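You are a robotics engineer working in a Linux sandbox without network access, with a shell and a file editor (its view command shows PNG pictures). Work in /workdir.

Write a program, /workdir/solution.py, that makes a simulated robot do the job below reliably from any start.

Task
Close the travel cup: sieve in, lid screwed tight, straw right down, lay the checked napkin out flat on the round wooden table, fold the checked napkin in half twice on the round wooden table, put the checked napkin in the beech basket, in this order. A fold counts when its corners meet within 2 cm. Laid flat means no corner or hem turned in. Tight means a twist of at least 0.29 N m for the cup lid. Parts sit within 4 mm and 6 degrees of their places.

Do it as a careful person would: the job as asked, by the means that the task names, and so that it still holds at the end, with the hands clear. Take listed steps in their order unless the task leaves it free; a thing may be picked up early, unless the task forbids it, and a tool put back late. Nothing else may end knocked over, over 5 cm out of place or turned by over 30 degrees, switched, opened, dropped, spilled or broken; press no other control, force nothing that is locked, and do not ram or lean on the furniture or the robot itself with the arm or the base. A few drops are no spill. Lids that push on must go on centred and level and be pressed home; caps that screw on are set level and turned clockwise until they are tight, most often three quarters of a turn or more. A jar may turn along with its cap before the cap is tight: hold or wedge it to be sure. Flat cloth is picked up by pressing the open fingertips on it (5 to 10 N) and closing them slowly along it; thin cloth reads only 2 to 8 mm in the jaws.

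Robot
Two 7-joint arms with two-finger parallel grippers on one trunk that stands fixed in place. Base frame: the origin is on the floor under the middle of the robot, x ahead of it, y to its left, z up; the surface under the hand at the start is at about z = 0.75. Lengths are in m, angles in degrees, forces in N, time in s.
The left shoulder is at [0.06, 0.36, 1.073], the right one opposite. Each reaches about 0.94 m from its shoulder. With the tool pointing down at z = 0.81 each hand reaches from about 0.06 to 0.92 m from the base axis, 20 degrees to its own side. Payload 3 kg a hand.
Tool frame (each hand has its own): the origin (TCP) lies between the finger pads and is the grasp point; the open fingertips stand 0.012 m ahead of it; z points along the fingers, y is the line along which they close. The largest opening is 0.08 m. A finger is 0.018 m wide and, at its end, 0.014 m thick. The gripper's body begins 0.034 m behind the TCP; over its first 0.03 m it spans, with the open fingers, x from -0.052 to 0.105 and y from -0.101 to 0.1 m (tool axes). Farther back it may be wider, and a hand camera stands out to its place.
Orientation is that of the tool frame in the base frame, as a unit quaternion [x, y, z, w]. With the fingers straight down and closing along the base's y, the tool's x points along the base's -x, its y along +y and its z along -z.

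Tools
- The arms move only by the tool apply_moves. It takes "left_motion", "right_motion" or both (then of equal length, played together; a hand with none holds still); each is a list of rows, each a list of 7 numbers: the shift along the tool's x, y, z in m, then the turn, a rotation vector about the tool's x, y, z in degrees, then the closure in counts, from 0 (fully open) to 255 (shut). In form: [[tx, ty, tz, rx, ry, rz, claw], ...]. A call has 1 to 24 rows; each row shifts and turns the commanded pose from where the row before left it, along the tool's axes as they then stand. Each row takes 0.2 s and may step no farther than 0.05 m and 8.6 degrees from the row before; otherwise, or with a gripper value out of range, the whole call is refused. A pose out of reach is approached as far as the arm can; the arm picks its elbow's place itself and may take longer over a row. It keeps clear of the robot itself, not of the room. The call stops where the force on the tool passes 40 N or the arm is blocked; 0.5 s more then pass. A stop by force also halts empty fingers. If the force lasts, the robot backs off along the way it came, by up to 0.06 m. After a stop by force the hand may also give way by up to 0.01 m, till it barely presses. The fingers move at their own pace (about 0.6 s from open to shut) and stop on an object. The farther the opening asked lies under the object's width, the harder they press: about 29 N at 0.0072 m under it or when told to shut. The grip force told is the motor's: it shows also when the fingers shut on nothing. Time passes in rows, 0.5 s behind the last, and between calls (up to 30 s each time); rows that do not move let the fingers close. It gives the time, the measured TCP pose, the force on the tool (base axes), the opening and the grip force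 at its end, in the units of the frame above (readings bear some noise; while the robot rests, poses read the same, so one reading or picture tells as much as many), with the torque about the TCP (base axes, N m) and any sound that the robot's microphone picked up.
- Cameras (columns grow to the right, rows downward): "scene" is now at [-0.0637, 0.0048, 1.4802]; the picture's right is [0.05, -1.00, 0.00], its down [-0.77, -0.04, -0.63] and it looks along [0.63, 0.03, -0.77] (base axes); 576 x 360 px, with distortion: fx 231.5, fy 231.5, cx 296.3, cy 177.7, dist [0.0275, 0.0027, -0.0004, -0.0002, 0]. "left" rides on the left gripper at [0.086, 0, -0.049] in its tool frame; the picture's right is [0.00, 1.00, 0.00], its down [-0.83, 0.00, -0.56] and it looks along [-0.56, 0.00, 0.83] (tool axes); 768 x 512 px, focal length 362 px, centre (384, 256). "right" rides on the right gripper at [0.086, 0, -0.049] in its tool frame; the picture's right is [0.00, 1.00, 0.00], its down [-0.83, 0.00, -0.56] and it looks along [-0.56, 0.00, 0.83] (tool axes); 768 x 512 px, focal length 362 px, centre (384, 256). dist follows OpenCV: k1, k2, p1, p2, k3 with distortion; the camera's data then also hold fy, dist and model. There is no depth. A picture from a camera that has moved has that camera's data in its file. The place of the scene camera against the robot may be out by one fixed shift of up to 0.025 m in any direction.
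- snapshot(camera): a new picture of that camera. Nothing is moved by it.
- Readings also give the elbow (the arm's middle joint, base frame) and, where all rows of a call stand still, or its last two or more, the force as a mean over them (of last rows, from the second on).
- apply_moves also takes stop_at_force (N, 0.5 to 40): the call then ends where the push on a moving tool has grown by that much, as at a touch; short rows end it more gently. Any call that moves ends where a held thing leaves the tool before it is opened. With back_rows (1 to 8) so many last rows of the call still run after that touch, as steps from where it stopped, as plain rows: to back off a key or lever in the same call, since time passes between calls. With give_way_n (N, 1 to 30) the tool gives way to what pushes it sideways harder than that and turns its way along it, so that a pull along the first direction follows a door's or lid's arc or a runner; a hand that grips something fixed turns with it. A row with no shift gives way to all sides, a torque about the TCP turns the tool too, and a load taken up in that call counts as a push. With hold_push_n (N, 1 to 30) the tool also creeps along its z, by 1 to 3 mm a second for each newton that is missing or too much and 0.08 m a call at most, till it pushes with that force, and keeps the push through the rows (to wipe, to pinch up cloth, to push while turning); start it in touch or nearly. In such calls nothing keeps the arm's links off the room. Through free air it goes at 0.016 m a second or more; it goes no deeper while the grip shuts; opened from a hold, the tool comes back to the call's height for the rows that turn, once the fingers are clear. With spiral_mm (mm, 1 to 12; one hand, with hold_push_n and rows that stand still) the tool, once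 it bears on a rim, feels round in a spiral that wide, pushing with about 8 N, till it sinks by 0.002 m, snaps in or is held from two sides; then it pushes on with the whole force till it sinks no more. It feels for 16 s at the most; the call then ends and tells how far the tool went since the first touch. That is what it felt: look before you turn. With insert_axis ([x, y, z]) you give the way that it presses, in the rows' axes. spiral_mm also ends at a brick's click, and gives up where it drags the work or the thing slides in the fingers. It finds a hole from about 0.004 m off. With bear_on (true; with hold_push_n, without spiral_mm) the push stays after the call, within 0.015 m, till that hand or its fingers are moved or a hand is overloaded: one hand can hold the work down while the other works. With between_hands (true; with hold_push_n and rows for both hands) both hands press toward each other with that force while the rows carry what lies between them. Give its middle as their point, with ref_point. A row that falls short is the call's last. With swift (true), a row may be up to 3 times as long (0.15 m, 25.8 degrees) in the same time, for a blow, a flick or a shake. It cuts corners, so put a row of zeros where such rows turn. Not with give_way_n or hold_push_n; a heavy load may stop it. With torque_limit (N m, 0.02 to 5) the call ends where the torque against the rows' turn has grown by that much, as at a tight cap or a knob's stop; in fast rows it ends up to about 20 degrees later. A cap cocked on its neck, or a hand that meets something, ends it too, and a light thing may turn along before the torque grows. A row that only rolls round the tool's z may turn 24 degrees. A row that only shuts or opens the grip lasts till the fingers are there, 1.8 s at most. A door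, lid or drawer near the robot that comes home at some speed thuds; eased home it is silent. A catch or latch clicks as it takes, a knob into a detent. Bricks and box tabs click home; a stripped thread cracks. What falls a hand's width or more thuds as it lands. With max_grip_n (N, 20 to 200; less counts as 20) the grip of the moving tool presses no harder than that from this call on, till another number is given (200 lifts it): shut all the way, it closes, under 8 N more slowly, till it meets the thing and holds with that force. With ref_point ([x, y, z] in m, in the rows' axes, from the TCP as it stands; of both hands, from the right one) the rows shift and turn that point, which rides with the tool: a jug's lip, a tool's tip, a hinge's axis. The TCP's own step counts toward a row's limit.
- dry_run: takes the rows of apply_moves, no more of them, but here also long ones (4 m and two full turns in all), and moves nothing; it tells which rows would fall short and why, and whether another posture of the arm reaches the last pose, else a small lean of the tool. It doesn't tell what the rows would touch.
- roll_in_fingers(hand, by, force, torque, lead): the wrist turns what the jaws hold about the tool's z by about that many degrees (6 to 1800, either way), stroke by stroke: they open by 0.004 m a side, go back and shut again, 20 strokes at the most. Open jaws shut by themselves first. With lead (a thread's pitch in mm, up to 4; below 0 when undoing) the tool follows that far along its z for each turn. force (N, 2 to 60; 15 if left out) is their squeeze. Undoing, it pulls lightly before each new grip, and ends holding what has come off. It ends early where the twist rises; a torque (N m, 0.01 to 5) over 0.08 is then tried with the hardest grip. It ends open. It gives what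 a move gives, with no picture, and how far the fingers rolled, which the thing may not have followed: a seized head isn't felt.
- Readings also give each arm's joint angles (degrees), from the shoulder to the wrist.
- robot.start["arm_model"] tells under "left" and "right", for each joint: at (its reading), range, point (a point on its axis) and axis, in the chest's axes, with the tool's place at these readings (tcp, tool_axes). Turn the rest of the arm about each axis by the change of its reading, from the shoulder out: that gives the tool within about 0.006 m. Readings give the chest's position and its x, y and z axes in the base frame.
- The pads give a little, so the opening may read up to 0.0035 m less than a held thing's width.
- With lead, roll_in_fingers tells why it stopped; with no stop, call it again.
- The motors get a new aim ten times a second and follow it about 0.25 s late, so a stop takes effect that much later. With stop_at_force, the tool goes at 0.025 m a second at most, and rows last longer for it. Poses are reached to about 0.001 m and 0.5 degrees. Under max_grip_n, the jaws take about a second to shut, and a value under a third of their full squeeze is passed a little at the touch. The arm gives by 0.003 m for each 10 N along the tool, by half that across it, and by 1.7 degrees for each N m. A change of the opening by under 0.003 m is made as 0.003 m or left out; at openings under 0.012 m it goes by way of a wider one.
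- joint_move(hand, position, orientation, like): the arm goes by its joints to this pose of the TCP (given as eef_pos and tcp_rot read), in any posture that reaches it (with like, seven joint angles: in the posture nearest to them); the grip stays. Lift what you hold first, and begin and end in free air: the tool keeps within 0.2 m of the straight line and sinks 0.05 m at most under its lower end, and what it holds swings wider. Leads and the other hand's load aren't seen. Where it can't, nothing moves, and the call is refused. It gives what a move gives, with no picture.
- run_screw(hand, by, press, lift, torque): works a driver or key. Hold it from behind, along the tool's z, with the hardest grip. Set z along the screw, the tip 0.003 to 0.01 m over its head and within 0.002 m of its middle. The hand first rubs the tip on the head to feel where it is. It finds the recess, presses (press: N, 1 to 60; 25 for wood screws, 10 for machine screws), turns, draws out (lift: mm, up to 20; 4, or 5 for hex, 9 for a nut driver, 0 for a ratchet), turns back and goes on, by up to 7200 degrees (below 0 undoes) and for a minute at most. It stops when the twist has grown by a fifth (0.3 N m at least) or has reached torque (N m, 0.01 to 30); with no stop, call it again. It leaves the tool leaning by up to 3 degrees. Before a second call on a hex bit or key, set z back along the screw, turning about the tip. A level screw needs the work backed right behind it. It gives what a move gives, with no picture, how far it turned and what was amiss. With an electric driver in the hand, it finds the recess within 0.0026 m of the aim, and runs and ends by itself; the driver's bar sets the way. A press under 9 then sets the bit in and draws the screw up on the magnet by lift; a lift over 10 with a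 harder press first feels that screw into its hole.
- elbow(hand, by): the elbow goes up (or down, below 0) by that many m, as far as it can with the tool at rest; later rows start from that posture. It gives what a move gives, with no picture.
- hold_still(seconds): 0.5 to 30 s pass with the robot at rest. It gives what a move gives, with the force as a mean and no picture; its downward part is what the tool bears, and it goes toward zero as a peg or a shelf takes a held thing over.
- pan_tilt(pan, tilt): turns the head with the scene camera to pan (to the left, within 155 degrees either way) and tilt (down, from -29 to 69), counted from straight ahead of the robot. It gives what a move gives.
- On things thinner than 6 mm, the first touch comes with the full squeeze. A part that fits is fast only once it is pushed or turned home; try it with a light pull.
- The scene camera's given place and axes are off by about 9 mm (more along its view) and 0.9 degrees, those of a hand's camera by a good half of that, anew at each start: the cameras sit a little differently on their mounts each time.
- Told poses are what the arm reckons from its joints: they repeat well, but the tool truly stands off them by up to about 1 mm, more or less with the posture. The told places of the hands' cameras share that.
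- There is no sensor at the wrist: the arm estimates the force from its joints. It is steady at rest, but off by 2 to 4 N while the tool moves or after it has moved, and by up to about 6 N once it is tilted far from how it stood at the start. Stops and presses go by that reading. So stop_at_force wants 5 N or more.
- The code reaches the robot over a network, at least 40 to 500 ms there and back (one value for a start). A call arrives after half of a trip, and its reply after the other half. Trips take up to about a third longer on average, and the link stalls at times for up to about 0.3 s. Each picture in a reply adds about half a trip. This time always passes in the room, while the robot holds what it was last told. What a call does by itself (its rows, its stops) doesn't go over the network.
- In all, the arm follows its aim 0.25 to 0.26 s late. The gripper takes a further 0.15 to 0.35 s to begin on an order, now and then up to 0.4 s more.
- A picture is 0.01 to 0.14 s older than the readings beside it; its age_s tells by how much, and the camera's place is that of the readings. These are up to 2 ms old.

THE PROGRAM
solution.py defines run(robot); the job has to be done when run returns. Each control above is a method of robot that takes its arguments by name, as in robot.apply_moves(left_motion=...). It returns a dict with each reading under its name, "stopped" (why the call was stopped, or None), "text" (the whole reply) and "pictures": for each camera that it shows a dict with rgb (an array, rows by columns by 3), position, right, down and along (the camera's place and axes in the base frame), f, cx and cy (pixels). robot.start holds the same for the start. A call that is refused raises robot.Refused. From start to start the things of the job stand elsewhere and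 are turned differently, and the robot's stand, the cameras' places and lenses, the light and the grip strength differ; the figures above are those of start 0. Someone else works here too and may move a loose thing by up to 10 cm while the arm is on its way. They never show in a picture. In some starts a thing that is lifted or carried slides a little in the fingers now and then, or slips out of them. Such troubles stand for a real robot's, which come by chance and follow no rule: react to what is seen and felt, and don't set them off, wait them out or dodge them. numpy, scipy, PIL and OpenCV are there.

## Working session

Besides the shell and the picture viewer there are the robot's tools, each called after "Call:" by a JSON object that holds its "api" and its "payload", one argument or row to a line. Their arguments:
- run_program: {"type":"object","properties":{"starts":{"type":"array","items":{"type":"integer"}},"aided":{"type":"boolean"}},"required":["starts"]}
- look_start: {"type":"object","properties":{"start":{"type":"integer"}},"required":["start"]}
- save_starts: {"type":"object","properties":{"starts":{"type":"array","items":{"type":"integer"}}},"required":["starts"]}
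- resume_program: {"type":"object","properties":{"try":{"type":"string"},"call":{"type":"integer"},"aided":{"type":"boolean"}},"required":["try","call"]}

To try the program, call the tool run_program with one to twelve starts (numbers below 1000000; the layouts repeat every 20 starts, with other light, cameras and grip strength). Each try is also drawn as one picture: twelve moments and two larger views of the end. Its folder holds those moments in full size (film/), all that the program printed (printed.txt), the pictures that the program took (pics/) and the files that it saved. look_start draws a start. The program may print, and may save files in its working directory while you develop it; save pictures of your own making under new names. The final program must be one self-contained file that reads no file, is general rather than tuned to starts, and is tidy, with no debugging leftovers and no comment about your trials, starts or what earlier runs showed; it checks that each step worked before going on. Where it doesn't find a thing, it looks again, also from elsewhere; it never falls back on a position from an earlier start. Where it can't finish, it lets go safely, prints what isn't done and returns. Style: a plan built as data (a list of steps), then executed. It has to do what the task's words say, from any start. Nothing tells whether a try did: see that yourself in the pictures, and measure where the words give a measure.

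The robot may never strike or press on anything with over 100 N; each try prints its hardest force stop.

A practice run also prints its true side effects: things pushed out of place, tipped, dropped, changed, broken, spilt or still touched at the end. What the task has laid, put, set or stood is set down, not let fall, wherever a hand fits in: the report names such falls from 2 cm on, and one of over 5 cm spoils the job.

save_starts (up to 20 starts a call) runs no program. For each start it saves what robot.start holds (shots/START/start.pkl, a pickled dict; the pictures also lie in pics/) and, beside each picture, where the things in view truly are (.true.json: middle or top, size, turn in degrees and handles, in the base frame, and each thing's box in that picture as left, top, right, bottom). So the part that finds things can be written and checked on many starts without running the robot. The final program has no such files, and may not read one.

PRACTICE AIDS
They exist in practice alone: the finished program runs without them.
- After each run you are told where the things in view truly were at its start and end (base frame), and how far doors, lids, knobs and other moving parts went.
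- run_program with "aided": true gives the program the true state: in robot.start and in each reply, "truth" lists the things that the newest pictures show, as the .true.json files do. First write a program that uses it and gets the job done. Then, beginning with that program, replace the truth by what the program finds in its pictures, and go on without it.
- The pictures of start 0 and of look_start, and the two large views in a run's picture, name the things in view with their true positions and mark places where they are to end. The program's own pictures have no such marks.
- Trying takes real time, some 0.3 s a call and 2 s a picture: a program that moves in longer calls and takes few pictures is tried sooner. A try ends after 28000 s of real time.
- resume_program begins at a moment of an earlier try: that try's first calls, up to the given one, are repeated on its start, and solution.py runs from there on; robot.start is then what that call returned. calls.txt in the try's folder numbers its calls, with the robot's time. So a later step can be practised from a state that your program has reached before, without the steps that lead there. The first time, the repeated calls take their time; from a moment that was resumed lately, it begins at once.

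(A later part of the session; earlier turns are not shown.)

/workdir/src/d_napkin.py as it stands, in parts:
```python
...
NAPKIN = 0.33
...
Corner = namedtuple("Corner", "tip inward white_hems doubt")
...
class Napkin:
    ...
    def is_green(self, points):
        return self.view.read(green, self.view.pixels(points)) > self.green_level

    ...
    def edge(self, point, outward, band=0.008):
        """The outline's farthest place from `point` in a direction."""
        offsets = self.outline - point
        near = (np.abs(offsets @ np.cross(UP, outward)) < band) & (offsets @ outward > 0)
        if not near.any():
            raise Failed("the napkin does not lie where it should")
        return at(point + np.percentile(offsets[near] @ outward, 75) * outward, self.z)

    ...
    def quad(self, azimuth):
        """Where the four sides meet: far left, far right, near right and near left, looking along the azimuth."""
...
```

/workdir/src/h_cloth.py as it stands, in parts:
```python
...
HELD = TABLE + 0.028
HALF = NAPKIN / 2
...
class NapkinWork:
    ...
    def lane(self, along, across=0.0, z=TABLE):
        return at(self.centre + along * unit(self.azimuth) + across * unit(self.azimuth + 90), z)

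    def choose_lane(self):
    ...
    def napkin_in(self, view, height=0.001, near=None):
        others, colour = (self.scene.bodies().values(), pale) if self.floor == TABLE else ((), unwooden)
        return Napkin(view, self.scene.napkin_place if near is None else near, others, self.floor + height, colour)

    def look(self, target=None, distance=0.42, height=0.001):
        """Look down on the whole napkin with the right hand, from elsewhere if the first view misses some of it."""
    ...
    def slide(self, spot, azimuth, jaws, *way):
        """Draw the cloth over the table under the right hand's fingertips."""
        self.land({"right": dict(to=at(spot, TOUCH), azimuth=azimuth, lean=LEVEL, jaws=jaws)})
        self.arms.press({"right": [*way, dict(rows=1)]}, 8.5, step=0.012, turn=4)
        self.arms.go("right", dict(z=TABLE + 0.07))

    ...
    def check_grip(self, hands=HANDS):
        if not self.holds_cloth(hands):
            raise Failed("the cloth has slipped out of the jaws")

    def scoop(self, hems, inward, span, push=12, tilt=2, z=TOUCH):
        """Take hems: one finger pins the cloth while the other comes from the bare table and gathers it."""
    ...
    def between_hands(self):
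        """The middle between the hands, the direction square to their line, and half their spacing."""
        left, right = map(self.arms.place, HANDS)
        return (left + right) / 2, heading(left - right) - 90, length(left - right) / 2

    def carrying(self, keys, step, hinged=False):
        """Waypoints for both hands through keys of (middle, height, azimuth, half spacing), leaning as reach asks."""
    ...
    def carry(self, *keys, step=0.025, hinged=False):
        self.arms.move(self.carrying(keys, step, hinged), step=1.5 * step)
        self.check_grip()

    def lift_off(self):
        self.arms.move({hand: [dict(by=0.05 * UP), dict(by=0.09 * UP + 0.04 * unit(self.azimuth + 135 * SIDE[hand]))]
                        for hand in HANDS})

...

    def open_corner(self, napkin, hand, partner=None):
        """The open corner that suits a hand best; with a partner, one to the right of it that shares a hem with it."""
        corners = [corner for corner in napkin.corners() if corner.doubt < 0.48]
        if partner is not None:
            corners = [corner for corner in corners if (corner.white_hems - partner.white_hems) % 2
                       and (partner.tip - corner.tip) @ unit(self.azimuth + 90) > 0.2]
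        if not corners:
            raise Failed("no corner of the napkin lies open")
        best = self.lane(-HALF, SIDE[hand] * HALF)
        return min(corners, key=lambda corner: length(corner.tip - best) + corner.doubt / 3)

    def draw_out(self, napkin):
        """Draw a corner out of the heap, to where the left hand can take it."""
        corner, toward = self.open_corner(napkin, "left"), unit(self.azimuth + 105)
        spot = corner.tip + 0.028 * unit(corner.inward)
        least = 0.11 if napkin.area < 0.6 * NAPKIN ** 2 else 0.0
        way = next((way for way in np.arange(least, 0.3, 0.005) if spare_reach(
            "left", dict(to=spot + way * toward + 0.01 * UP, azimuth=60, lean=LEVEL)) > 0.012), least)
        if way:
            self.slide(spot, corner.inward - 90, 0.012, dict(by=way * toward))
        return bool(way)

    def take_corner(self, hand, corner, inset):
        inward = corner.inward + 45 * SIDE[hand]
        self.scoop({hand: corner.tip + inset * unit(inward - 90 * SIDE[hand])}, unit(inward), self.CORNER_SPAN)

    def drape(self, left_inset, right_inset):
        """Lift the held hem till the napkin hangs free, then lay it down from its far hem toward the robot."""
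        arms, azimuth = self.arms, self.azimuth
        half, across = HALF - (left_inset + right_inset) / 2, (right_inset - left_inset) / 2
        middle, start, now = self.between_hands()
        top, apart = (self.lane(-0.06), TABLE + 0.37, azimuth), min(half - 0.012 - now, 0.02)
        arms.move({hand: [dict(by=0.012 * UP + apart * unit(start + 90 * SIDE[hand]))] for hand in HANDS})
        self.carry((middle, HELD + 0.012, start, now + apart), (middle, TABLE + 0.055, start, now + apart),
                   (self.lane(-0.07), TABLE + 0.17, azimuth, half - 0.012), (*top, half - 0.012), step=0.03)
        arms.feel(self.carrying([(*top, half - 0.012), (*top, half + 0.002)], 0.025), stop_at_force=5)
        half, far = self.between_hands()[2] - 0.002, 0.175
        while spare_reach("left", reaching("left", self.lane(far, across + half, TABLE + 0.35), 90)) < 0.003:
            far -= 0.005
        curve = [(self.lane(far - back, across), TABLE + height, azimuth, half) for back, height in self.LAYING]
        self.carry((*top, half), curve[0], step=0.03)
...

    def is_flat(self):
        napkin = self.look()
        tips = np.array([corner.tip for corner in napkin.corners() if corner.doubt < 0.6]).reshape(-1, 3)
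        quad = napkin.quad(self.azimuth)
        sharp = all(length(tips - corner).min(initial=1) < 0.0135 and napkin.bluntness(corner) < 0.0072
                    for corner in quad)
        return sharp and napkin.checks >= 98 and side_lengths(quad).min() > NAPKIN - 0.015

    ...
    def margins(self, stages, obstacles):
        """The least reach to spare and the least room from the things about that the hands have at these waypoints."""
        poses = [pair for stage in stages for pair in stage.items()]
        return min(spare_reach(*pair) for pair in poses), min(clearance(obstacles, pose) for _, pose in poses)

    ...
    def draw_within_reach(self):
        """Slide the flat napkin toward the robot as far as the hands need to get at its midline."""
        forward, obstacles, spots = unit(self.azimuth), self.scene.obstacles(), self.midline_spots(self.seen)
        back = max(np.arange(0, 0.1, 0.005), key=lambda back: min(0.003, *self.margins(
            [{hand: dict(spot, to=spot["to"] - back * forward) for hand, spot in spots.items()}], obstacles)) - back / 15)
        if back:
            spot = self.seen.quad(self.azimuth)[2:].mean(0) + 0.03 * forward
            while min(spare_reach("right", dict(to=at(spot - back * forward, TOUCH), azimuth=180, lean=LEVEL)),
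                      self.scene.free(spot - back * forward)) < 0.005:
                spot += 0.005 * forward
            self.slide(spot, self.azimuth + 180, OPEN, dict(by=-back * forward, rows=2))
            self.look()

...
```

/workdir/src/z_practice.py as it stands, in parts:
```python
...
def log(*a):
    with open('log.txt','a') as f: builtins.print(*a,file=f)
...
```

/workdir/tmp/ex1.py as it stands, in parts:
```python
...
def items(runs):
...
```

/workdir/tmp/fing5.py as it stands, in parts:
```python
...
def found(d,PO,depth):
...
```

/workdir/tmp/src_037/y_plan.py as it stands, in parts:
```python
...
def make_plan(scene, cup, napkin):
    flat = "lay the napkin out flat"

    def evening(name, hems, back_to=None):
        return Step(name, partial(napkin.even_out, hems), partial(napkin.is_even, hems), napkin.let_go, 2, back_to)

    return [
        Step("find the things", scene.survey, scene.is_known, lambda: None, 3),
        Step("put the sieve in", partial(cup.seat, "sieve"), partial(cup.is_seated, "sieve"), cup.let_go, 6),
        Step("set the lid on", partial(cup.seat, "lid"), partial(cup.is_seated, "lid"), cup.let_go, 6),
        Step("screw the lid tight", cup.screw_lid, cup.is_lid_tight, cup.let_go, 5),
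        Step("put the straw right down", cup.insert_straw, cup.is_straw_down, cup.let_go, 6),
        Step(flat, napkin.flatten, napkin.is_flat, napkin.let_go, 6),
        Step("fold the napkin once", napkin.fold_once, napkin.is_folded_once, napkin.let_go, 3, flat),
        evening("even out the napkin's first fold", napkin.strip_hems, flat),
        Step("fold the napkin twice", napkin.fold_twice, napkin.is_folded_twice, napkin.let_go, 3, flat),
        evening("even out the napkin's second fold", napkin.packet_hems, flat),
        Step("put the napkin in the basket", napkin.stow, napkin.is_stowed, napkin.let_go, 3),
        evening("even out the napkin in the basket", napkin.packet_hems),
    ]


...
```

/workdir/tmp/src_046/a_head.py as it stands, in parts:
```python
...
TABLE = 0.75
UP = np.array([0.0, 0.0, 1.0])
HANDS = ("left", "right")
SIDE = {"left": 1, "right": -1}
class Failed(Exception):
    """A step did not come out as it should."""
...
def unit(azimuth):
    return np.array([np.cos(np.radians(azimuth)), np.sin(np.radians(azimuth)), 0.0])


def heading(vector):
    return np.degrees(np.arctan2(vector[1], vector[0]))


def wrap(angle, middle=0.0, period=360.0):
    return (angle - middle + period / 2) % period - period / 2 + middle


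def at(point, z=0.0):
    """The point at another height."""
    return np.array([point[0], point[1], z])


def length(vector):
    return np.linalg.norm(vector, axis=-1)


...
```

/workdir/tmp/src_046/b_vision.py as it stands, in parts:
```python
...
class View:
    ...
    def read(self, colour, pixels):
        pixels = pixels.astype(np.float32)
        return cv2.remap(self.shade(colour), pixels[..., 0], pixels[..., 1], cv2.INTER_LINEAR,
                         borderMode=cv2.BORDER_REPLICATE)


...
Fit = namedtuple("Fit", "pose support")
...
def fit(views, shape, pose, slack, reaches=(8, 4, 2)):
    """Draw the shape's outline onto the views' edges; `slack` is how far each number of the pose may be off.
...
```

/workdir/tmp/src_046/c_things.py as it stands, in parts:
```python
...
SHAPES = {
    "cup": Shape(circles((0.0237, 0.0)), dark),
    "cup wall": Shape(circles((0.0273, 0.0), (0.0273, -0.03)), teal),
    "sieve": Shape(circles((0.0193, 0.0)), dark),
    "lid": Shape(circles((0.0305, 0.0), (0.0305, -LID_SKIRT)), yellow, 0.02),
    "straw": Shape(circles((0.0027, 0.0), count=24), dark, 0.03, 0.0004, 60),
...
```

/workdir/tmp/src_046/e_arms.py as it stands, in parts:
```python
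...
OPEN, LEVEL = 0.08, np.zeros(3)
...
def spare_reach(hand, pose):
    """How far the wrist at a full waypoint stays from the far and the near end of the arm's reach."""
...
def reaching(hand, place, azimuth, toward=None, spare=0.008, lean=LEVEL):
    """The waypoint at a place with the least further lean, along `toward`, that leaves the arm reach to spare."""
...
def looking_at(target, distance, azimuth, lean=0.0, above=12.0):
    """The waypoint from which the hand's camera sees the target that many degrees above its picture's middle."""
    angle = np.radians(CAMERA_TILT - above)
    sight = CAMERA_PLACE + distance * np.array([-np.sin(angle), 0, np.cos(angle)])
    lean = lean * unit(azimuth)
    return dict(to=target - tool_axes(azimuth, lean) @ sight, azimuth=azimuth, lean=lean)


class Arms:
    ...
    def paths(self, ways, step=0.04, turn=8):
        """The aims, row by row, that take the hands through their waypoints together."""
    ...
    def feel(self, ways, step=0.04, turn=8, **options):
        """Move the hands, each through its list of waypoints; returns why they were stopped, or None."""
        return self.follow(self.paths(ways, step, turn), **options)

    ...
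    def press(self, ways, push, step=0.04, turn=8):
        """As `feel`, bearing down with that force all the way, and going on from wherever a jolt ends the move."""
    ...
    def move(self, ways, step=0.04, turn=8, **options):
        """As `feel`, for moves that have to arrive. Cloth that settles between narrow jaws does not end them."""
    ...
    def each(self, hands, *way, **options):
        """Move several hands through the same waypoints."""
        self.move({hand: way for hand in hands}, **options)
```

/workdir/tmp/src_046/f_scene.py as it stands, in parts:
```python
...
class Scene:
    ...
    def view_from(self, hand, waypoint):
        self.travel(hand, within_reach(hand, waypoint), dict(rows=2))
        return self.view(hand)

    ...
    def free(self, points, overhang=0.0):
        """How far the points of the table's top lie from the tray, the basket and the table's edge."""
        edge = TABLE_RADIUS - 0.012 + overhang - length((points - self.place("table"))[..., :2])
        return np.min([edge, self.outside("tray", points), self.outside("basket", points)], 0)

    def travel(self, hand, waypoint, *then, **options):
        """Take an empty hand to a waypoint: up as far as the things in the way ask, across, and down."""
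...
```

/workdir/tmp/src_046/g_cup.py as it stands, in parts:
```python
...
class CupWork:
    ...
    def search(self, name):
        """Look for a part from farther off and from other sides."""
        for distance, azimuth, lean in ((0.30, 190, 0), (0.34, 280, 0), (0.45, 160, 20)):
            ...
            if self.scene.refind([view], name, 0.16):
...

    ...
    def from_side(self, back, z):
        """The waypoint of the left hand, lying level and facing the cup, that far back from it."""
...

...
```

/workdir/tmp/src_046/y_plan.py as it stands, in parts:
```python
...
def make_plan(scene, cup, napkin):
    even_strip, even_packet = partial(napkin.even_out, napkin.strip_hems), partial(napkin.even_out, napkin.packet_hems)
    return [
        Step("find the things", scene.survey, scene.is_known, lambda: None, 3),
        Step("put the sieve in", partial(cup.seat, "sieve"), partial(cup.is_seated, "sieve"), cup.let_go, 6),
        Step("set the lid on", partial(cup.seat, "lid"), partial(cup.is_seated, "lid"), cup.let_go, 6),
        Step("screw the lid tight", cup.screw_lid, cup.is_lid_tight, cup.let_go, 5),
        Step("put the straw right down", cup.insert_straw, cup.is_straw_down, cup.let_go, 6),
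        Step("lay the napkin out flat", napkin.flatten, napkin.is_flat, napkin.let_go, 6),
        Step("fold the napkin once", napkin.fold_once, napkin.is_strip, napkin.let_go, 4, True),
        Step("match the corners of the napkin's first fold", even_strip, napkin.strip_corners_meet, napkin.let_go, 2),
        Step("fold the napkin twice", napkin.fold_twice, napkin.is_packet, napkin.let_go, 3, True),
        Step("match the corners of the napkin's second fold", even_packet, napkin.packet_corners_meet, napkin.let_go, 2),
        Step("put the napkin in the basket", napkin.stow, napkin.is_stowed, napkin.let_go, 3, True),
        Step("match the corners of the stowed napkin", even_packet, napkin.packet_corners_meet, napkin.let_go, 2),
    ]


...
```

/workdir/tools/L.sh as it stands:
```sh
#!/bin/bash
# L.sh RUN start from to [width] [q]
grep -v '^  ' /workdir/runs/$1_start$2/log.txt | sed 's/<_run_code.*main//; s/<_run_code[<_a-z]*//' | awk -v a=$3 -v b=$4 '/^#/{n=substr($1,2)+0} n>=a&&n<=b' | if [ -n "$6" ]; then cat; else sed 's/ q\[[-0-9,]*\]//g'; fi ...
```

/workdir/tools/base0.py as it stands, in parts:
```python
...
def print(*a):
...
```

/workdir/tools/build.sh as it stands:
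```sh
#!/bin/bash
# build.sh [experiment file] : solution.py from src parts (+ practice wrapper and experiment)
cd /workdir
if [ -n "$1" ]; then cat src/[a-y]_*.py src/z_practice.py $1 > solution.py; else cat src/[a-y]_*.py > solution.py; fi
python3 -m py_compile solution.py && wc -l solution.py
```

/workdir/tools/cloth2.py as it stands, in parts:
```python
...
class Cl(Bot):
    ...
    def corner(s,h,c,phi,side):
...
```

```bash
cd /workdir && python3 - <<'E'
p='src/h_cloth.py'; s=open(p).read()
old=s[s.index("    def open_corner("):s.index("    def is_flat(self):")]
new='''    def open_corner(self, napkin, hand, partner=None):
        """The open corner that suits a hand best; with a partner, one to the right of it along the same hem."""
        corners = [corner for corner in napkin.corners() if corner.doubt < 0.48]
        if partner is not None:
            corners = [corner for corner in corners if (corner.white_hems - partner.white_hems) % 2
                       and (partner.tip - corner.tip) @ unit(self.azimuth + 90) > 0.2
                       and length(partner.tip - corner.tip) < NAPKIN + 0.02]
        if not corners:
            raise Failed("no corner of the napkin lies open")
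        best = self.lane(-HALF, SIDE[hand] * HALF)
        return min(corners, key=lambda corner: length(corner.tip - best) + corner.doubt / 3)

    def draw_out(self, corner):
        """Draw a corner out of the heap, to where the left hand can take it."""
        spot, toward = corner.tip + 0.028 * unit(corner.inward), unit(self.azimuth + 105)
        way = 0.0
        while self.scene.free(spot + way * toward) > 0.03 and (way < 0.108 or spare_reach(
                "left", dict(to=spot + way * toward + 0.01 * UP, azimuth=60, lean=LEVEL)) < 0.012):
            way += 0.005
        self.slide(spot, corner.inward - 90, 0.012, dict(by=way * toward))

    def take_corner(self, hand, corner, inset):
        inward = corner.inward + 45 * SIDE[hand]
        self.scoop({hand: corner.tip + inset * unit(inward - 90 * SIDE[hand])}, unit(inward), self.CORNER_SPAN)

    def take_from_heap(self, napkin):
        """Give the hands two corners of the crumpled napkin; returns how far in from them they hold the hem."""
        self.draw_out(self.open_corner(napkin, "left"))
        napkin = self.look()
        first = self.open_corner(napkin, "left")
        sight = looking_at(at(self.open_corner(napkin, "right", first).tip, TABLE), 0.30, self.azimuth + 230, 20, 8)
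        self.scene.travel("right", dict(to=self.lane(-0.02, -0.2, 1.0), azimuth=self.azimuth + 230))
        self.take_corner("left", first, self.CORNER_INSET)
        for _ in range(3):
            second = self.open_corner(self.napkin_in(self.scene.view_from("right", sight)), "right", first)
            with suppress(Failed):
                self.take_corner("right", second, self.CORNER_INSET)
                break
        return self.CORNER_INSET, self.CORNER_INSET

    def take_near_corners(self, napkin):
        """The same for a napkin that lies open. The left hand holds farther in, so that a tucked tip hangs free."""
        insets = self.DEEP_INSET, self.CORNER_INSET
        self.scene.travel("right", dict(to=self.lane(-0.02, -0.2, 1.0), azimuth=self.azimuth + 230))
        for hand, tip, inset in zip(HANDS, napkin.quad(self.azimuth)[::-1], insets):
            own = [corner for corner in napkin.corners() if corner.doubt < 0.48 and length(corner.tip - tip) < 0.04]
            self.take_corner(hand, own[0] if own else Corner(tip, self.azimuth - 45 * SIDE[hand], 0, 1.0), inset)
        return insets

    def drape(self, left_inset, right_inset):
        """Lift the held hem till the napkin hangs free, then lay it down from its far hem toward the robot."""
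        arms, azimuth = self.arms, self.azimuth
        half, across = HALF - (left_inset + right_inset) / 2, (right_inset - left_inset) / 2
        middle, start, now = self.between_hands()
        top, apart = (self.lane(-0.06), TABLE + 0.37, azimuth), min(half - 0.012 - now, 0.02)
        self.check_grip()
        arms.move({hand: [dict(by=0.012 * UP + apart * unit(start + 90 * SIDE[hand]))] for hand in HANDS})
        self.carry((middle, HELD + 0.012, start, now + apart), (middle, TABLE + 0.055, start, now + apart),
                   (self.lane(-0.07), TABLE + 0.17, azimuth, half - 0.012), (*top, half - 0.012), step=0.03)
        arms.feel(self.carrying([(*top, half - 0.012), (*top, half + 0.002)], 0.025), stop_at_force=5)
        half, far = self.between_hands()[2] - 0.002, 0.175
        while spare_reach("left", reaching("left", self.lane(far, across + half, TABLE + 0.35), 90)) < 0.003:
            far -= 0.005
        curve = [(self.lane(far - back, across), TABLE + height, azimuth, half) for back, height in self.LAYING]
        self.carry((*top, half), curve[0], step=0.03)
        arms.each(HANDS, dict(rows=3))
        self.carry(*curve)
        arms.each(HANDS, dict(jaws=0.06, by=-0.025 * unit(azimuth), rows=5), dict(rows=1), dict(z=TABLE + 0.06),
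                  step=0.01)
        self.lift_off()

    def draw_smooth(self):
        """Draw the napkin by its far hem into the middle of the lane, and a little at least."""
        far_left, far_right = self.look().quad(self.azimuth)[:2]
        far, forward = (far_left + far_right) / 2, unit(self.azimuth)
        pull = self.lane(HALF) - far
        pull += max(0.02 - pull @ forward, 0) * forward
        skew = wrap(heading(far_left - far_right) - 90 - self.azimuth)
        self.slide(far - 0.03 * forward, self.azimuth + 180, OPEN, dict(by=at(pull), turn=-skew, rows=2))

    def flatten(self):
        self.choose_lane()
        napkin = self.look()
        take = self.take_near_corners if napkin.area > 0.8 * NAPKIN ** 2 else self.take_from_heap
        self.drape(*take(napkin))
        self.draw_smooth()

'''
s=s.replace(old,new)
open(p,'w').write(s)
E
sed -n 110,270p src/b_vision.py; cat src/c_things.py
```

```text
    sift = cv2.SIFT_create(2500, contrastThreshold=0.008, edgeThreshold=20)
    pixels, looks = [], []
    for view in views:
        keys, described = sift.detectAndCompute(view.rgb.mean(2).astype(np.uint8), None)
        pixels.append(np.array([key.pt for key in keys]) - 0.25)
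        looks.append(np.sqrt(described / described.sum(1, keepdims=True)))
    first = np.cumsum([0] + [len(p) for p in pixels])
    links = []
    for i, j in itertools.combinations(range(len(views)), 2):
        pairs = np.array([(best.queryIdx, best.trainIdx) for best, other in cv2.BFMatcher().knnMatch(
            looks[i], looks[j], k=2) if best.distance < 0.8 * other.distance], int).reshape(-1, 2)
        a, b = pixels[i][pairs[:, 0]], pixels[j][pairs[:, 1]]
        p, q, base = views[i].rays(a), views[j].rays(b), views[j].position - views[i].position
        n, m = np.cross(base, p), np.cross(base, q)
        coplanar = np.abs((n * q).sum(1)) < 0.05 * np.hypot(length(n), length(m))
        ahead = (n * np.cross(p, q)).sum(1) > 0
        links.append(pairs[coplanar & ahead & (length(a - b) > 5)] + [first[i], first[j]])
    links = np.vstack(links)
    track = connected_components(coo_matrix((np.ones(len(links)), links.T), (first[-1],) * 2), directed=False)[1]
    seen_in = np.repeat(np.arange(len(views)), np.diff(first))
    members = np.bincount(track)
    distinct = np.bincount(np.unique(track * len(views) + seen_in) // len(views))
    keep = ((members >= 2) & (members == distinct))[track]
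    return seen_in[keep], np.unique(track[keep], return_inverse=True)[1], np.vstack(pixels)[keep]


def nearest_points(origins, rays, group):
    """For each group of rays, the point that lies nearest to them all."""
    across = np.eye(3) - rays[:, :, None] * rays[:, None, :]
    sums = np.zeros((group.max() + 1, 3, 3)) + 1e-9 * np.eye(3)
    pulls = np.zeros((group.max() + 1, 3))
    np.add.at(sums, group, across)
    np.add.at(pulls, group, np.einsum("nij,nj->ni", across, origins))
    return np.linalg.solve(sums, pulls[..., None])[..., 0]


def edge_slopes(shade, contrast):
    """The direction in which a shade falls at each cell, cut short where it falls only a little."""
    slopes = np.array(np.gradient(cv2.GaussianBlur(shade, (0, 0), 1.0)))
    return -slopes / (np.hypot(*slopes) + contrast / 3)


def best_outline(slopes, outlines):
    """Which of the convex outlines, given in cells about their middle, lies best on edges, and at which cell."""
    size, best = int(max(length(outline).max() for outline in outlines)) + 2, (-np.inf, 0, None)
    for index, outline in enumerate(outlines):
        rim, normals = hull(outline, outline, 8 * size)
        score = 0
        for axis in (0, 1):
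            kernel = np.zeros((2 * size + 1,) * 2, np.float32)
            np.add.at(kernel, tuple(np.rint(rim).astype(int).T + size), normals[:, axis] / len(rim))
            score = score + cv2.filter2D(np.float32(slopes[axis]), -1, kernel, borderType=cv2.BORDER_CONSTANT)
        if score.max() > best[0]:
            best = (score.max(), index, np.unravel_index(score.argmax(), score.shape))
    return best[1:]


def pad_pixels(views, pads):
    """Where the pads of the open fingers show in a hand camera's pictures."""
    still = View(dict(views[0].picture, rgb=np.median([view.rgb for view in views], 0)))
    slopes, found = edge_slopes(still.shade(dark), 0.03), []
    for column, row in still.pixels(pads).astype(int):
        outline = PAD_OUTLINE * (1, np.sign(column - still.middle[0]))
        window = slopes[:, row - 120:, column - 140:column + 140]
        _, cell = best_outline(window, [scale * outline for scale in np.arange(0.76, 1.3, 0.02)])
        found.append((column - 140 + cell[1], row - 120 + cell[0]))
    return np.array(found)


def calibrate(views, pads):
    """The mount of a hand camera that makes its views of the room agree, and how many features bear it out.

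    `pads` are the places of the hand's finger pads at the first view.
    """
    seen_in, track, pixels = feature_tracks(views)
    origins = np.array([view.position for view in views])[seen_in]
    axes = np.array([view.axes for view in views])[seen_in]
    flat = (pixels - views[0].middle) / views[0].f
    local, pads_seen = normed(np.c_[flat, np.ones(len(flat))]), pad_pixels(views, pads)

    def misses(mount, keep):
        origin = origins[keep] + axes[keep] @ mount[:3]
        turned = axes[keep] @ Rotation.from_rotvec(mount[3:]).as_matrix()
        points = nearest_points(origin, np.einsum("nij,nj->ni", turned, local[keep]), track[keep])
        seen = np.einsum("nji,nj->ni", turned, points[track[keep]] - origin)
        return views[0].f * (seen[:, :2] / seen[:, 2:] - flat[keep])

    def near_misses(mount):
        return np.r_[(View(views[0].picture, mount).pixels(pads) - pads_seen).ravel(), mount / likely]

    likely = np.repeat([0.005, 0.01], 3)
    mount = least_squares(near_misses, np.zeros(6), x_scale=likely).x
    for gate in (20, 4, 2):
        worst = np.zeros(track.max() + 1)
        np.maximum.at(worst, track, length(misses(mount, track >= 0)))
        keep = worst[track] < gate
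        mount = least_squares(lambda x: np.r_[misses(x, keep).ravel(), np.tile(near_misses(x), 100) / 10], mount,
                              loss="cauchy", f_scale=gate / 4, x_scale=likely, max_nfev=15).x
    return mount, keep.sum()


Shape = namedtuple("Shape", "points colour contrast step samples", defaults=(0.03, 0.001, 160))
Fit = namedtuple("Fit", "pose support")


def match(views, shape, centre, reach, turns=(0,)):
    """The pose near `centre`, at its height, where the shape's outline agrees best with the views' edges."""
    ground = grid(centre, reach + length(shape.points[:, :2]).max(), shape.step)
    slopes, cover = 0, 0.7
    for view in views:
        pixels = view.pixels(ground)
        shown = view.shows(pixels)
        slopes, cover = slopes + shown * edge_slopes(view.read(shape.colour, pixels), shape.contrast), cover + shown
    outlines = [placed(shape.points, [0, 0, 0, 0, 0, turn])[:, :2] / shape.step for turn in turns]
    index, cell = best_outline(slopes / cover, outlines)
    return np.r_[ground[cell], 0, 0, turns[index]]


def outline_edges(view, shape, pose, reach):
    """Body points on the shape's outline in a view, their normals, the edges found there and their strength."""
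    below = placed(shape.points, pose) - view.position
    body, outward = hull(shape.points, below[:, :2] / np.maximum(-below[:, 2:], 0.005), shape.samples)
    points = placed(body, pose)
    pixels = view.pixels(points)
    along = view.pixels(points + 1e-4 * outward @ [[0, 1, 0], [-1, 0, 0]]) - pixels
    normals = normed(along @ [[0, 1], [-1, 0]])
    offsets = np.arange(-reach - 1, reach + 1.1, 0.25)
    profile = view.read(shape.colour, pixels[:, None] + offsets[:, None] * normals[:, None])
    fall = ndimage.gaussian_filter1d(profile[:, :-8] - profile[:, 8:], 2, axis=1)
    peak = (fall * np.exp(-0.5 * (offsets[4:-4] / reach) ** 2)).argmax(1)
    strength = fall[np.arange(len(peak)), peak] / shape.contrast
    shown = view.shows(pixels)
    return body[shown], normals[shown], (pixels + offsets[4:-4][peak, None] * normals)[shown], strength[shown]


def fit(views, shape, pose, slack, reaches=(8, 4, 2)):
    """Draw the shape's outline onto the views' edges; `slack` is how far each number of the pose may be off.

    The support is, for each view, the share of its visible outline that lies on a clear edge.
    """
    guess, slack = np.array(pose, float), np.array(slack, float)
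    change, scale = np.zeros(6), max(view.f / length(view.position - guess[:3]) for view in views)
    leeway = max(1.2, 0.8 * min(shape.step, 0.001) * scale)

    def misses(change, edges):
        return [((view.pixels(placed(body, guess + slack * change)) - found) * normals).sum(1)
                for view, (body, normals, found, _) in zip(views, edges)]

    for reach in np.maximum(reaches, 1.7 * leeway):
        edges = [outline_edges(view, shape, guess + slack * change, reach) for view in views]
        clear = np.concatenate([edge[3] > 1 for edge in edges])
        change = least_squares(lambda x: np.r_[np.concatenate(misses(x, edges))[clear] / reach * 4, x],
                               change, loss="cauchy", max_nfev=12).x
    support = [np.sum((np.abs(miss) < leeway) & (edge[3] > 1)) / max(len(miss), 40)
               for miss, edge in zip(misses(change, edges), edges)]
    return Fit(guess + slack * change, np.array(support))


# ---------------------------------------------------------------- the rigid things

TRAY_FLOOR = TABLE + 0.004
TABLE_RADIUS = 0.505
CUP_HEIGHT, SIEVE_HEIGHT, LID_SKIRT, LID_HEIGHT, STRAW_LENGTH = 0.120, 0.039, 0.030, 0.040, 0.190

# The pose of a thing is that of the middle of its rim or top.
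SHAPES = {
    "cup": Shape(circles((0.0237, 0.0)), dark),
    "cup wall": Shape(circles((0.0273, 0.0), (0.0273, -0.03)), teal),
    "sieve": Shape(circles((0.0193, 0.0)), dark),
    "lid": Shape(circles((0.0305, 0.0), (0.0305, -LID_SKIRT)), yellow, 0.02),
    "straw": Shape(circles((0.0027, 0.0), count=24), dark, 0.03, 0.0004, 60),
    "straw tip": Shape(circles((0.004, 0.0), (0.004, 0.025), count=24), orange),
    "tray": Shape(np.vstack([rectangle(0.202, 0.182, 0.01), rectangle(0.198, 0.178, 0.01) - 0.011 * UP]),
                  grey, 0.03, 0.002),
    "basket": Shape(np.vstack([rectangle(0.232, 0.232, 0.02), rectangle(0.227, 0.227, 0.02) - 0.038 * UP]),
                    pale, 0.015, 0.002),
    "table": Shape(circles((TABLE_RADIUS, 0.0), count=240), light, 0.02, 0.004, 900),
}
STANDING = {"cup": TRAY_FLOOR + CUP_HEIGHT, "sieve": TRAY_FLOOR + SIEVE_HEIGHT, "lid": TRAY_FLOOR + LID_SKIRT,
            "straw": TRAY_FLOOR + STRAW_LENGTH, "tray": TABLE + 0.011, "basket": TABLE + 0.038, "table": TABLE}
TURNS = {"tray": range(-90, 90, 3), "basket": range(-45, 45, 3)}


def straw_end(views, places, inward):
    """Which of these places is an end of the straw, if it runs from there in the given directions."""
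    votes = 0
    for view, run in itertools.product(views, np.r_[-0.022:-0.005:0.004, 0.002:0.03:0.005, 0.03:0.14:0.015]):
        pixels = view.pixels(places + run * inward)
        votes = votes + np.sign(run) * view.shows(pixels) * np.clip(view.read(orange, pixels), 0, 0.1)
    return places[np.unravel_index(votes.argmax(), votes.shape)]


def find(views, name, near, reach, z=None):
    """The fit of a thing that stands upright within `reach` of a place, with its top at z."""
    shape, centre = SHAPES[name], at(near, STANDING[name] if z is None else z)
    if name == "straw":
        centre, reach = straw_end(views, grid(centre, reach, 0.002), -UP), 0.016
    pose = match(views, shape, centre, reach, TURNS.get(name, (0,)))
    reaches = (3, 2) if name == "straw" else (8, 4, 2)
    found = fit(views, shape, pose, [0.005, 0.005, 0, 0, 0, 3 * (name in TURNS)], reaches)
    if name == "cup":  # the light shifts the mouth's dark edge; the outer wall is the truer mark
        return found._replace(pose=fit(views, SHAPES["cup wall"], found.pose, [0.003, 0.003, 0, 0, 0, 0], (6, 4, 2)).pose)
    return found


def trace(views, name, place, tilt=0.0):
    """The fit of a thing that should be close to a place; its size in the pictures tells its distance."""
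    return fit(views, SHAPES[name], np.r_[place, 0, 0, 0], [0.003, 0.003, 0.004, tilt, tilt, 0], (16, 8, 4, 2))


def blob(view, colour, level, z):
    """Where the biggest patch of a colour lies within the arms' reach, if there is one."""
    ground = grid(at((0.6, 0.0), z), 0.7, 0.005)
    pixels = view.pixels(ground)
    patch = view.shows(pixels) & (view.read(colour, pixels) > level) & (length(ground[..., :2]) < 1.0)
    labels, count = ndimage.label(ndimage.binary_dilation(patch, iterations=3))
    sizes = ndimage.sum(patch, labels, range(1, count + 1))
    return ground[patch & (labels == 1 + sizes.argmax())].mean(0) if count and sizes.max() > 20 else None
```

```bash
cd /workdir && awk 'length>120{print FILENAME":"FNR": "$0}' src/[a-y]_*.py; tools/build.sh; python3 -m pyflakes solution.py 2>&1 | head; python3 - <<'E'
import re,collections
s=open('/workdir/solution.py').read()
w=collections.Counter(re.findall(r'[A-Za-z_][A-Za-z_0-9]*',s))
print([n for n in re.findall(r'def (\w+)',s) if w[n]<2],[n for n in w if n.isupper() and w[n]<2])
E
```

```text
src/c_things.py:45:         return found._replace(pose=fit(views, SHAPES["cup wall"], found.pose, [0.003, 0.003, 0, 0, 0, 0], (6, 4, 2)).pose)
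src/d_napkin.py:96:         shares = [self.is_green(self.outline[self.normals @ way > 0.9] - 0.005 * way).mean() for way in (outward, -outward)]
src/e_arms.py:15: # Joint angles of the right arm: its elbow up as usual, out of the left arm's way, and inward for work at the table's edge.
src/f_scene.py:69:             across = [aim for aim in arms.paths({hand: way}, 0.02, 5)[hand] if aim[2] > min(way[0]["z"], way[1]["z"]) - 1e-6]
src/g_cup.py:264:                 arms.move({"left": [self.from_side(0.14 + 0.015 * (looks % 2), 0.935 - 0.015 * (looks % 3)), dict(rows=2)],
src/h_cloth.py:135:         Jaws that stick on a ridge of cloth ease off and close again. Where a hand gets no hold, the cloth is spread out.
src/h_cloth.py:366:             [{hand: dict(spot, to=spot["to"] - back * forward) for hand, spot in spots.items()}], obstacles)) - back / 15)
src/h_cloth.py:550:         arms.press({hand: [dict(jaws=0.04, by=0.019 * forward + 0.001 * UP, rows=4), dict(rows=2)] for hand in HANDS}, 6)
src/y_plan.py:21:         Step("match the corners of the napkin's second fold", even_packet, napkin.packet_corners_meet, napkin.let_go, 2),
1991 solution.py
python3.13: No module named pyflakes
[] ['INTER_LINEAR', 'BORDER_REPLICATE', 'BORDER_CONSTANT', 'DIST_L2', 'RETR_EXTERNAL', 'CHAIN_APPROX_NONE', 'TM_CCORR', 'N']
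```

```bash
cd /workdir && python3 - <<'E'
def sub(p,a,b):
    s=open(p).read(); assert a in s,(p,a); open(p,'w').write(s.replace(a,b))
sub('src/c_things.py','''        return found._replace(pose=fit(views, SHAPES["cup wall"], found.pose, [0.003, 0.003, 0, 0, 0, 0], (6, 4, 2)).pose)
''','''        wall = fit(views, SHAPES["cup wall"], found.pose, [0.003, 0.003, 0, 0, 0, 0], (6, 4, 2))
        return Fit(wall.pose, found.support)
''')
sub('src/d_napkin.py','''        shares = [self.is_green(self.outline[self.normals @ way > 0.9] - 0.005 * way).mean() for way in (outward, -outward)]
        return shares[0] < shares[1]
''','''        this, opposite = (self.is_green(self.outline[self.normals @ way > 0.9] - 0.005 * way).mean()
                          for way in (outward, -outward))
        return this < opposite
''')
sub('src/e_arms.py',"# Joint angles of the right arm: its elbow up as usual, out of the left arm's way, and inward for work at the table's edge.","# Joint angles of the right arm: its elbow up as usual, out of the left arm's way, and inward for the table's edge.")
sub('src/f_scene.py','''            across = [aim for aim in arms.paths({hand: way}, 0.02, 5)[hand] if aim[2] > min(way[0]["z"], way[1]["z"]) - 1e-6]
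''','''            lowest = min(way[0]["z"], way[1]["z"]) - 1e-6
            across = [aim for aim in arms.paths({hand: way}, 0.02, 5)[hand] if aim[2] > lowest]
''')
sub('src/g_cup.py','''                arms.move({"left": [self.from_side(0.14 + 0.015 * (looks % 2), 0.935 - 0.015 * (looks % 3)), dict(rows=2)],
                           "right": [dict(to=spout + gap * UP + hang), dict(rows=2)]})
''','''                watching = self.from_side(0.14 + 0.015 * (looks % 2), 0.935 - 0.015 * (looks % 3))
                arms.move({"left": [watching, dict(rows=2)], "right": [dict(to=spout + gap * UP + hang), dict(rows=2)]})
''')
sub('src/h_cloth.py',"Where a hand gets no hold, the cloth is spread out.","If a hand gets no hold, the cloth is put back.")
sub('src/h_cloth.py','''        back = max(np.arange(0, 0.1, 0.005), key=lambda back: min(0.003, *self.margins(
            [{hand: dict(spot, to=spot["to"] - back * forward) for hand, spot in spots.items()}], obstacles)) - back / 15)
''','''
        def worth(back):
            stage = {hand: dict(spot, to=spot["to"] - back * forward) for hand, spot in spots.items()}
            return min(0.003, *self.margins([stage], obstacles)) - back / 15

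        back = max(np.arange(0, 0.1, 0.005), key=worth)
''')
sub('src/h_cloth.py','''        arms.press({hand: [dict(jaws=0.04, by=0.019 * forward + 0.001 * UP, rows=4), dict(rows=2)] for hand in HANDS}, 6)
''','''        opening = [dict(jaws=0.04, by=0.019 * forward + 0.001 * UP, rows=4), dict(rows=2)]
        arms.press({hand: opening for hand in HANDS}, 6)
''')
sub('src/y_plan.py','''"match the corners of the napkin's first fold"''','''"even out the napkin's first fold"''')
sub('src/y_plan.py','''"match the corners of the napkin's second fold"''','''"even out the napkin's second fold"''')
sub('src/y_plan.py','''"match the corners of the stowed napkin"''','''"even out the stowed napkin"''')
E
awk 'length>120{print FILENAME":"FNR": "$0}' src/[a-y]_*.py
grep -H 'SAY Could not \(put the s\|set\|screw\|find\)' runs/04*/log.txt runs/03[4-9]*/log.txt | sed 's/runs.//; s/.log.txt:SAY Could not//' | cut -c1-150
```

```text
040_start1 put the straw right down: the straw has moved
040_start4 find the things: it does not look right
040_start4 put the sieve in: the sieve does not go onto the cup
041_start100 put the sieve in: a move was stopped: stopped in row 5 (right hand): the held thing left the tool
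041_start101 put the straw right down: the straw has moved
041_start115 put the sieve in: the sieve has moved
041_start117 put the sieve in: the sieve has moved
044_start201 put the straw right down: the straw has moved
044_start201 put the straw right down: the straw has moved
044_start201 put the straw right down: the straw has moved
044_start203 put the straw right down: the straw has moved
044_start203 put the straw right down: the straw has moved
044_start203 put the straw right down: the straw has moved
044_start207 set the lid on: the lid has moved
044_start215 set the lid on: the lid has moved
047_start300 put the sieve in: the sieve has moved
047_start301 put the sieve in: the sieve does not go onto the cup
047_start310 put the sieve in: the sieve does not go onto the cup
047_start317 put the sieve in: a move was stopped: stopped in row 5 (right hand): the held thing left the tool
037_start4 find the things: it does not look right
039_start0 put the straw right down: the straw's tip is not to be seen
039_start0 put the straw right down: the straw's tip is not to be seen
039_start0 put the straw right down: the straw's tip is not to be seen
039_start1 put the straw right down: the straw's tip is not to be seen
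039_start1 put the straw right down: the straw has moved
039_start1 put the straw right down: the straw has moved
039_start15 put the sieve in: the sieve has moved
039_start2 set the lid on: the lid has moved
039_start2 set the lid on: the lid has moved
039_start4 find the things: it does not look right
039_start4 put the straw right down: the straw's tip is not to be seen
039_start4 put the straw right down: the straw's tip is not to be seen
039_start4 put the straw right down: the straw's tip is not to be seen
039_start5 put the sieve in: the sieve does not go onto the cup
039_start5 set the lid on: the lid has moved
039_start5 set the lid on: the lid has moved
039_start5 set the lid on: the lid has moved
039_start6 put the sieve in: the sieve has moved
039_start8 put the sieve in: a move was stopped: stopped in row 4 (right hand): the held thing left the tool
039_start8 set the lid on: the lid has moved
039_start8 set the lid on: a move was stopped: stopped in row 7 (right hand): the force on the tool passed its limit at 56 N (the readings are from af
039_start8 set the lid on: a move was stopped: stopped in row 7 (right hand): the force on the tool passed its limit at 43 N (the readings are from af
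```

```bash
cd /workdir && tools/L.sh 047 317 30 52 220; tools/L.sh 047 301 30 75 200 | grep -v 'travel\|carry'; 
```

```text
#30 t57 travel<survey l[370,250,1080] F[-1,3,0] T0.11 w0.0799 g0 
STEP put the sieve in 30
#31 t66 travel<hover<pick r[707,-145,960] F[1,-1,-1] T-0.05 w0.0701 g0 
#32 PIC right hover<pick<seat cup[611,-141,814] sieve[708,-143,773] straw[711,-56,849] lid[611,-54,774]
#33 t70 travel<pick<seat r[707,-144,818] F[0,0,1] T0.09 w0.0701 g0 
#34 PIC right expect<pick<seat cup[611,-141,814] sieve[708,-143,773] straw[711,-56,849] lid[611,-54,774]
#35 t72 pick<seat r[707,-145,795] F[1,-1,0] T0.12 w0.0701 g0 
#36 PIC right expect<pick<seat cup[611,-141,814] sieve[708,-143,773] straw[711,-56,849] lid[611,-54,774]
#37 t74 pick<seat r[707,-145,796] F[1,0,0] T0.08 w0.0446 g16 
#38 t76 pick<seat r[707,-144,841] F[0,-1,0] T0.0 w0.0386 g0 stopped in row 5 (right hand): the held thing left the tool
Traceback (most recent call last):
<run_path>.Failed: a move was stopped: stopped in row 5 (right hand): the held thing left the tool

SAY Could not put the sieve in: a move was stopped: stopped in row 5 (right hand): the held thing left the tool
#39 t78 let_go r[707,-144,980] F[1,-1,0] T0.0 w0.0799 g0 
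STEP put the sieve in 39
#40 t80 travel<hover<pick r[706,-144,960] F[1,-1,0] T0.01 w0.0701 g0 
#41 PIC right hover<pick<seat cup[611,-141,814] sieve[706,-149,773] straw[711,-56,849] lid[611,-54,774]
#42 t84 travel<pick<seat r[704,-149,818] F[1,-1,0] T-0.09 w0.0701 g0 
#43 PIC right expect<pick<seat cup[611,-141,814] sieve[706,-149,773] straw[711,-56,849] lid[611,-54,774]
#44 t86 pick<seat r[704,-149,796] F[0,-1,0] T0.12 w0.0701 g0 
#45 PIC right expect<pick<seat cup[611,-141,814] sieve[706,-149,773] straw[711,-56,849] lid[611,-54,774]
#46 t88 pick<seat r[704,-149,796] F[0,0,0] T0.13 w0.0454 g16 
#47 t90 pick<seat r[704,-149,841] F[1,-1,0] T0.01 w0.0454 g16 
#48 t92 seat r[562,-103,1000] F[0,-1,0] T0.14 w0.0454 g16 
#49 PIC right seat cup[611,-141,814] sieve[563,-103,977] straw[711,-56,849] lid[611,-54,774]
#50 t94 seat r[612,-144,931] F[2,0,-1] T0.04 w0.0454 g16 
#51 t96 lower<seat r[613,-144,916] F[0,0,1] T0.07 w0.0454 g16 stopped in row 3 (right hand): the force on the tool changed by as much as was asked
#52 t98 seat r[564,-103,1000] F[1,-1,-1] T-0.01 w0.0454 g16 
STEP put the sieve in 30
#32 PIC right hover<pick<seat cup[611,-141,814] sieve[708,-143,773] straw[711,-56,849] lid[611,-54,774]
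#34 PIC right expect<pick<seat cup[611,-141,814] sieve[708,-143,773] straw[711,-56,849] lid[611,-54,774]
#35 t72 pick<seat r[709,-143,796] F[-1,0,1] T0.14 w0.0698 g0 
#36 PIC right expect<pick<seat cup[611,-141,814] sieve[708,-143,773] straw[711,-56,849] lid[611,-54,774]
#37 t74 pick<seat r[709,-143,796] F[-1,0,1] T0.13 w0.0446 g21 
#38 t75 pick<seat r[709,-143,841] F[-2,0,1] T0.11 w0.0446 g21 
#39 t78 seat r[565,-101,1000] F[0,-1,0] T0.03 w0.0446 g22 
#40 PIC right seat cup[611,-141,814] sieve[565,-102,977] straw[711,-56,849] lid[611,-54,774]
#41 t80 seat r[613,-143,929] F[-1,0,1] T0.03 w0.0446 g21 
#42 t82 lower<seat r[613,-143,909] F[-1,0,1] T-0.01 w0.0443 g20 stopped in row 3 (right hand): the force on the tool changed by as much as was asked
#43 t84 seat r[565,-102,1001] F[0,-1,1] T-0.01 w0.0443 g20 
#44 PIC right seat cup[619,-147,814] sieve[568,-103,979]t14 straw[711,-56,849] lid[611,-54,774]
#45 t85 seat r[566,-101,1001] F[0,-2,1] T-0.18 w0.0443 g20 
#46 t86 seat r[574,-108,1001] F[-1,-1,0] T-0.23 w0.0443 g20 
#47 PIC right seat cup[619,-147,814] sieve[572,-107,979]t1 straw[711,-56,849] lid[611,-54,774]
#48 t88 seat r[574,-108,1101] F[0,0,0] T-0.14 w0.0443 g20 
#49 PIC right seat cup[619,-147,814] sieve[572,-107,1079]t1 straw[711,-56,849] lid[611,-54,774]
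#50 t90 seat r[573,-108,1021] F[-2,0,0] T-0.1 w0.0443 g21 
#51 PIC right seat cup[619,-147,814] sieve[572,-106,998]t1 straw[711,-56,849] lid[611,-54,774]
#52 t92 seat r[573,-108,1101] F[-1,-1,1] T-0.09 w0.0443 g20 
#53 PIC right seat cup[619,-147,814] sieve[572,-107,1079]t1 straw[711,-56,849] lid[611,-54,774]
#54 t94 seat r[574,-108,1021] F[-1,0,1] T0.01 w0.0443 g20 
#55 PIC right seat cup[619,-147,814] sieve[572,-107,999]t1 straw[711,-56,849] lid[611,-54,774]
#56 t96 seat r[574,-108,1101] F[-2,0,0] T-0.15 w0.0443 g20 
#57 PIC right seat cup[619,-147,814] sieve[572,-107,1079]t1 straw[711,-56,849] lid[611,-54,774]
#58 t97 seat r[574,-108,1021] F[-1,-1,1] T-0.11 w0.0443 g20 
#59 PIC right seat cup[619,-147,814] sieve[572,-107,999]t1 straw[711,-56,849] lid[611,-54,774]
#60 t99 seat r[574,-108,1101] F[-2,-1,1] T-0.17 w0.0443 g21 
#61 PIC right seat cup[619,-147,814] sieve[572,-107,1079]t1 straw[711,-56,849] lid[611,-54,774]
Traceback (most recent call last):
<run_path>.Failed: the sieve does not go onto the cup

SAY Could not put the sieve in: the sieve does not go onto the cup
#62 t102 let_go r[708,-143,847] F[-1,-1,0] T0.1 w0.0443 g20 
#63 t105 let_go r[708,-143,800] F[-1,0,2] T0.13 w0.0443 g19 stopped in row 2 (right hand): the force on the tool changed by as much as was asked
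#64 t108 let_go r[708,-143,980] F[0,0,-1] T-0.02 w0.0799 g0 
STEP put the sieve in 64
#66 PIC right hover<pick<seat cup[619,-147,814] sieve[715,-147,773] straw[711,-56,849] lid[611,-54,774]
#68 PIC right expect<pick<seat cup[619,-147,814] sieve[715,-147,773] straw[711,-56,849] lid[611,-54,774]
#69 t116 pick<seat r[715,-147,796] F[-1,0,2] T0.12 w0.0698 g0 
#70 PIC right expect<pick<seat cup[619,-147,814] sieve[715,-147,773] straw[711,-56,849] lid[611,-54,774]
#71 t118 pick<seat r[715,-147,796] F[-1,0,2] T0.12 w0.0439 g21 
#72 t119 pick<seat r[715,-147,840] F[0,-1,1] T-0.01 w0.0439 g21 
#73 t122 seat r[573,-107,1000] F[-1,0,0] T-0.02 w0.0439 g21 
#74 PIC right seat cup[619,-147,814] sieve[573,-108,977] straw[711,-56,849] lid[611,-54,774]
#75 t124 seat r[620,-147,928] F[0,-2,2] T-0.02 w0.0439 g21 
```

```bash
cd /workdir && cat > tmp/seatstat.py <<'E'
import glob,re,sys,json,numpy as np
for d in sorted(g for r in sys.argv[1:] for g in glob.glob(f'/workdir/runs/{r}_start*')):
    out=[];hand=None;T={}
    for l in open(d+'/log.txt'):
        if l.startswith('STEP'): part='sieve' if 'sieve' in l else 'lid' if 'set the lid' in l else None
        m=re.search(r' r(\[[-\d,]+\])',l)
        if l.startswith('#') and ' PIC ' in l and 'cup[' in l:
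            T={k:np.array(json.loads(v)) for k,v in re.findall(r'(cup|sieve|lid)(\[[-\d,]+\])',l)}; H=hand
        elif m:
            hand=np.array(json.loads(m.group(1)))
            if 'lower<seat' in l and part and part in T:
                base=T['cup']; e=hand+T[part]-H-base
                out.append(f"{part[0]}{e[0]:+d}{e[1]:+d}z{hand[2]}")
    print(d.split('/')[-1],*out)
E
python3 tmp/seatstat.py 041 044 047
```

```text
041_start100 s+1+0z891 l-1-2z891
041_start101 s+0-1z892 l+1+1z891
041_start104 s+2-1z909 s+3+0z921 s-8+6z922 s+4+1z920 s+0-2z897 l-1+0z891
041_start105 s+1+0z893 l+1+0z899 l+0+1z890
041_start107 s+2+0z892 l+0-1z891
041_start109 s+0+0z892 l+1-1z891
041_start110 s+1+1z892 l+2+1z891
041_start111 s+0-1z892 l+1+0z891
041_start112 s+2-3z892 l-1+0z900
041_start115 s+0+0z893 l+0+1z891
041_start116 s-1+0z892 l-1+1z890
041_start117 s+1-1z892 l+2+0z899 l+0+1z891
044_start200 s+1-1z911 s-1+1z891 l+0+1z893
044_start201 s+0+1z892 l+1+2z899 l+1+3z899 l+1+0z891
044_start203 s+1+0z892 l+2+2z891
044_start204 s+0+0z891 l+0+1z891
044_start205 s+0+0z892 l-1+0z891
044_start206 s+2+1z893 l+2+2z898 l+1+1z898 l+2+0z898 l+3+1z901 l+1+1z890
044_start207 s+0+0z892 l+1-1z891
044_start209 s+1+0z892 l+1+0z891
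044_start210 s+1+0z892 l+1+1z891
044_start211 s+1+0z892 l+1+0z891
044_start212 s+0-1z892 l+1+0z891
044_start215 s+1+0z893 l+1+0z894
047_start300 s+1+0z892 l+2+0z891
047_start301 s+2-3z909 s+0-1z892 l+1+1z891
047_start302 s+1+1z891 l+2+1z899 l+1+1z891
047_start303 s+1+0z892 l-1+1z891
047_start304 s+1+1z892 l+1+0z891
047_start305 s+0+0z892 l+0-1z891
047_start307 s+0+1z892 l+0+1z896
047_start308 s+1-1z892 l+1-1z891
047_start310 s+0+1z892 l+0+0z894
047_start312 s-1+1z892 l-2+1z890
047_start315 s+1+0z893 l+1-2z897
047_start317 s+3-3z916 s+0+0z892 l+0+0z891
```

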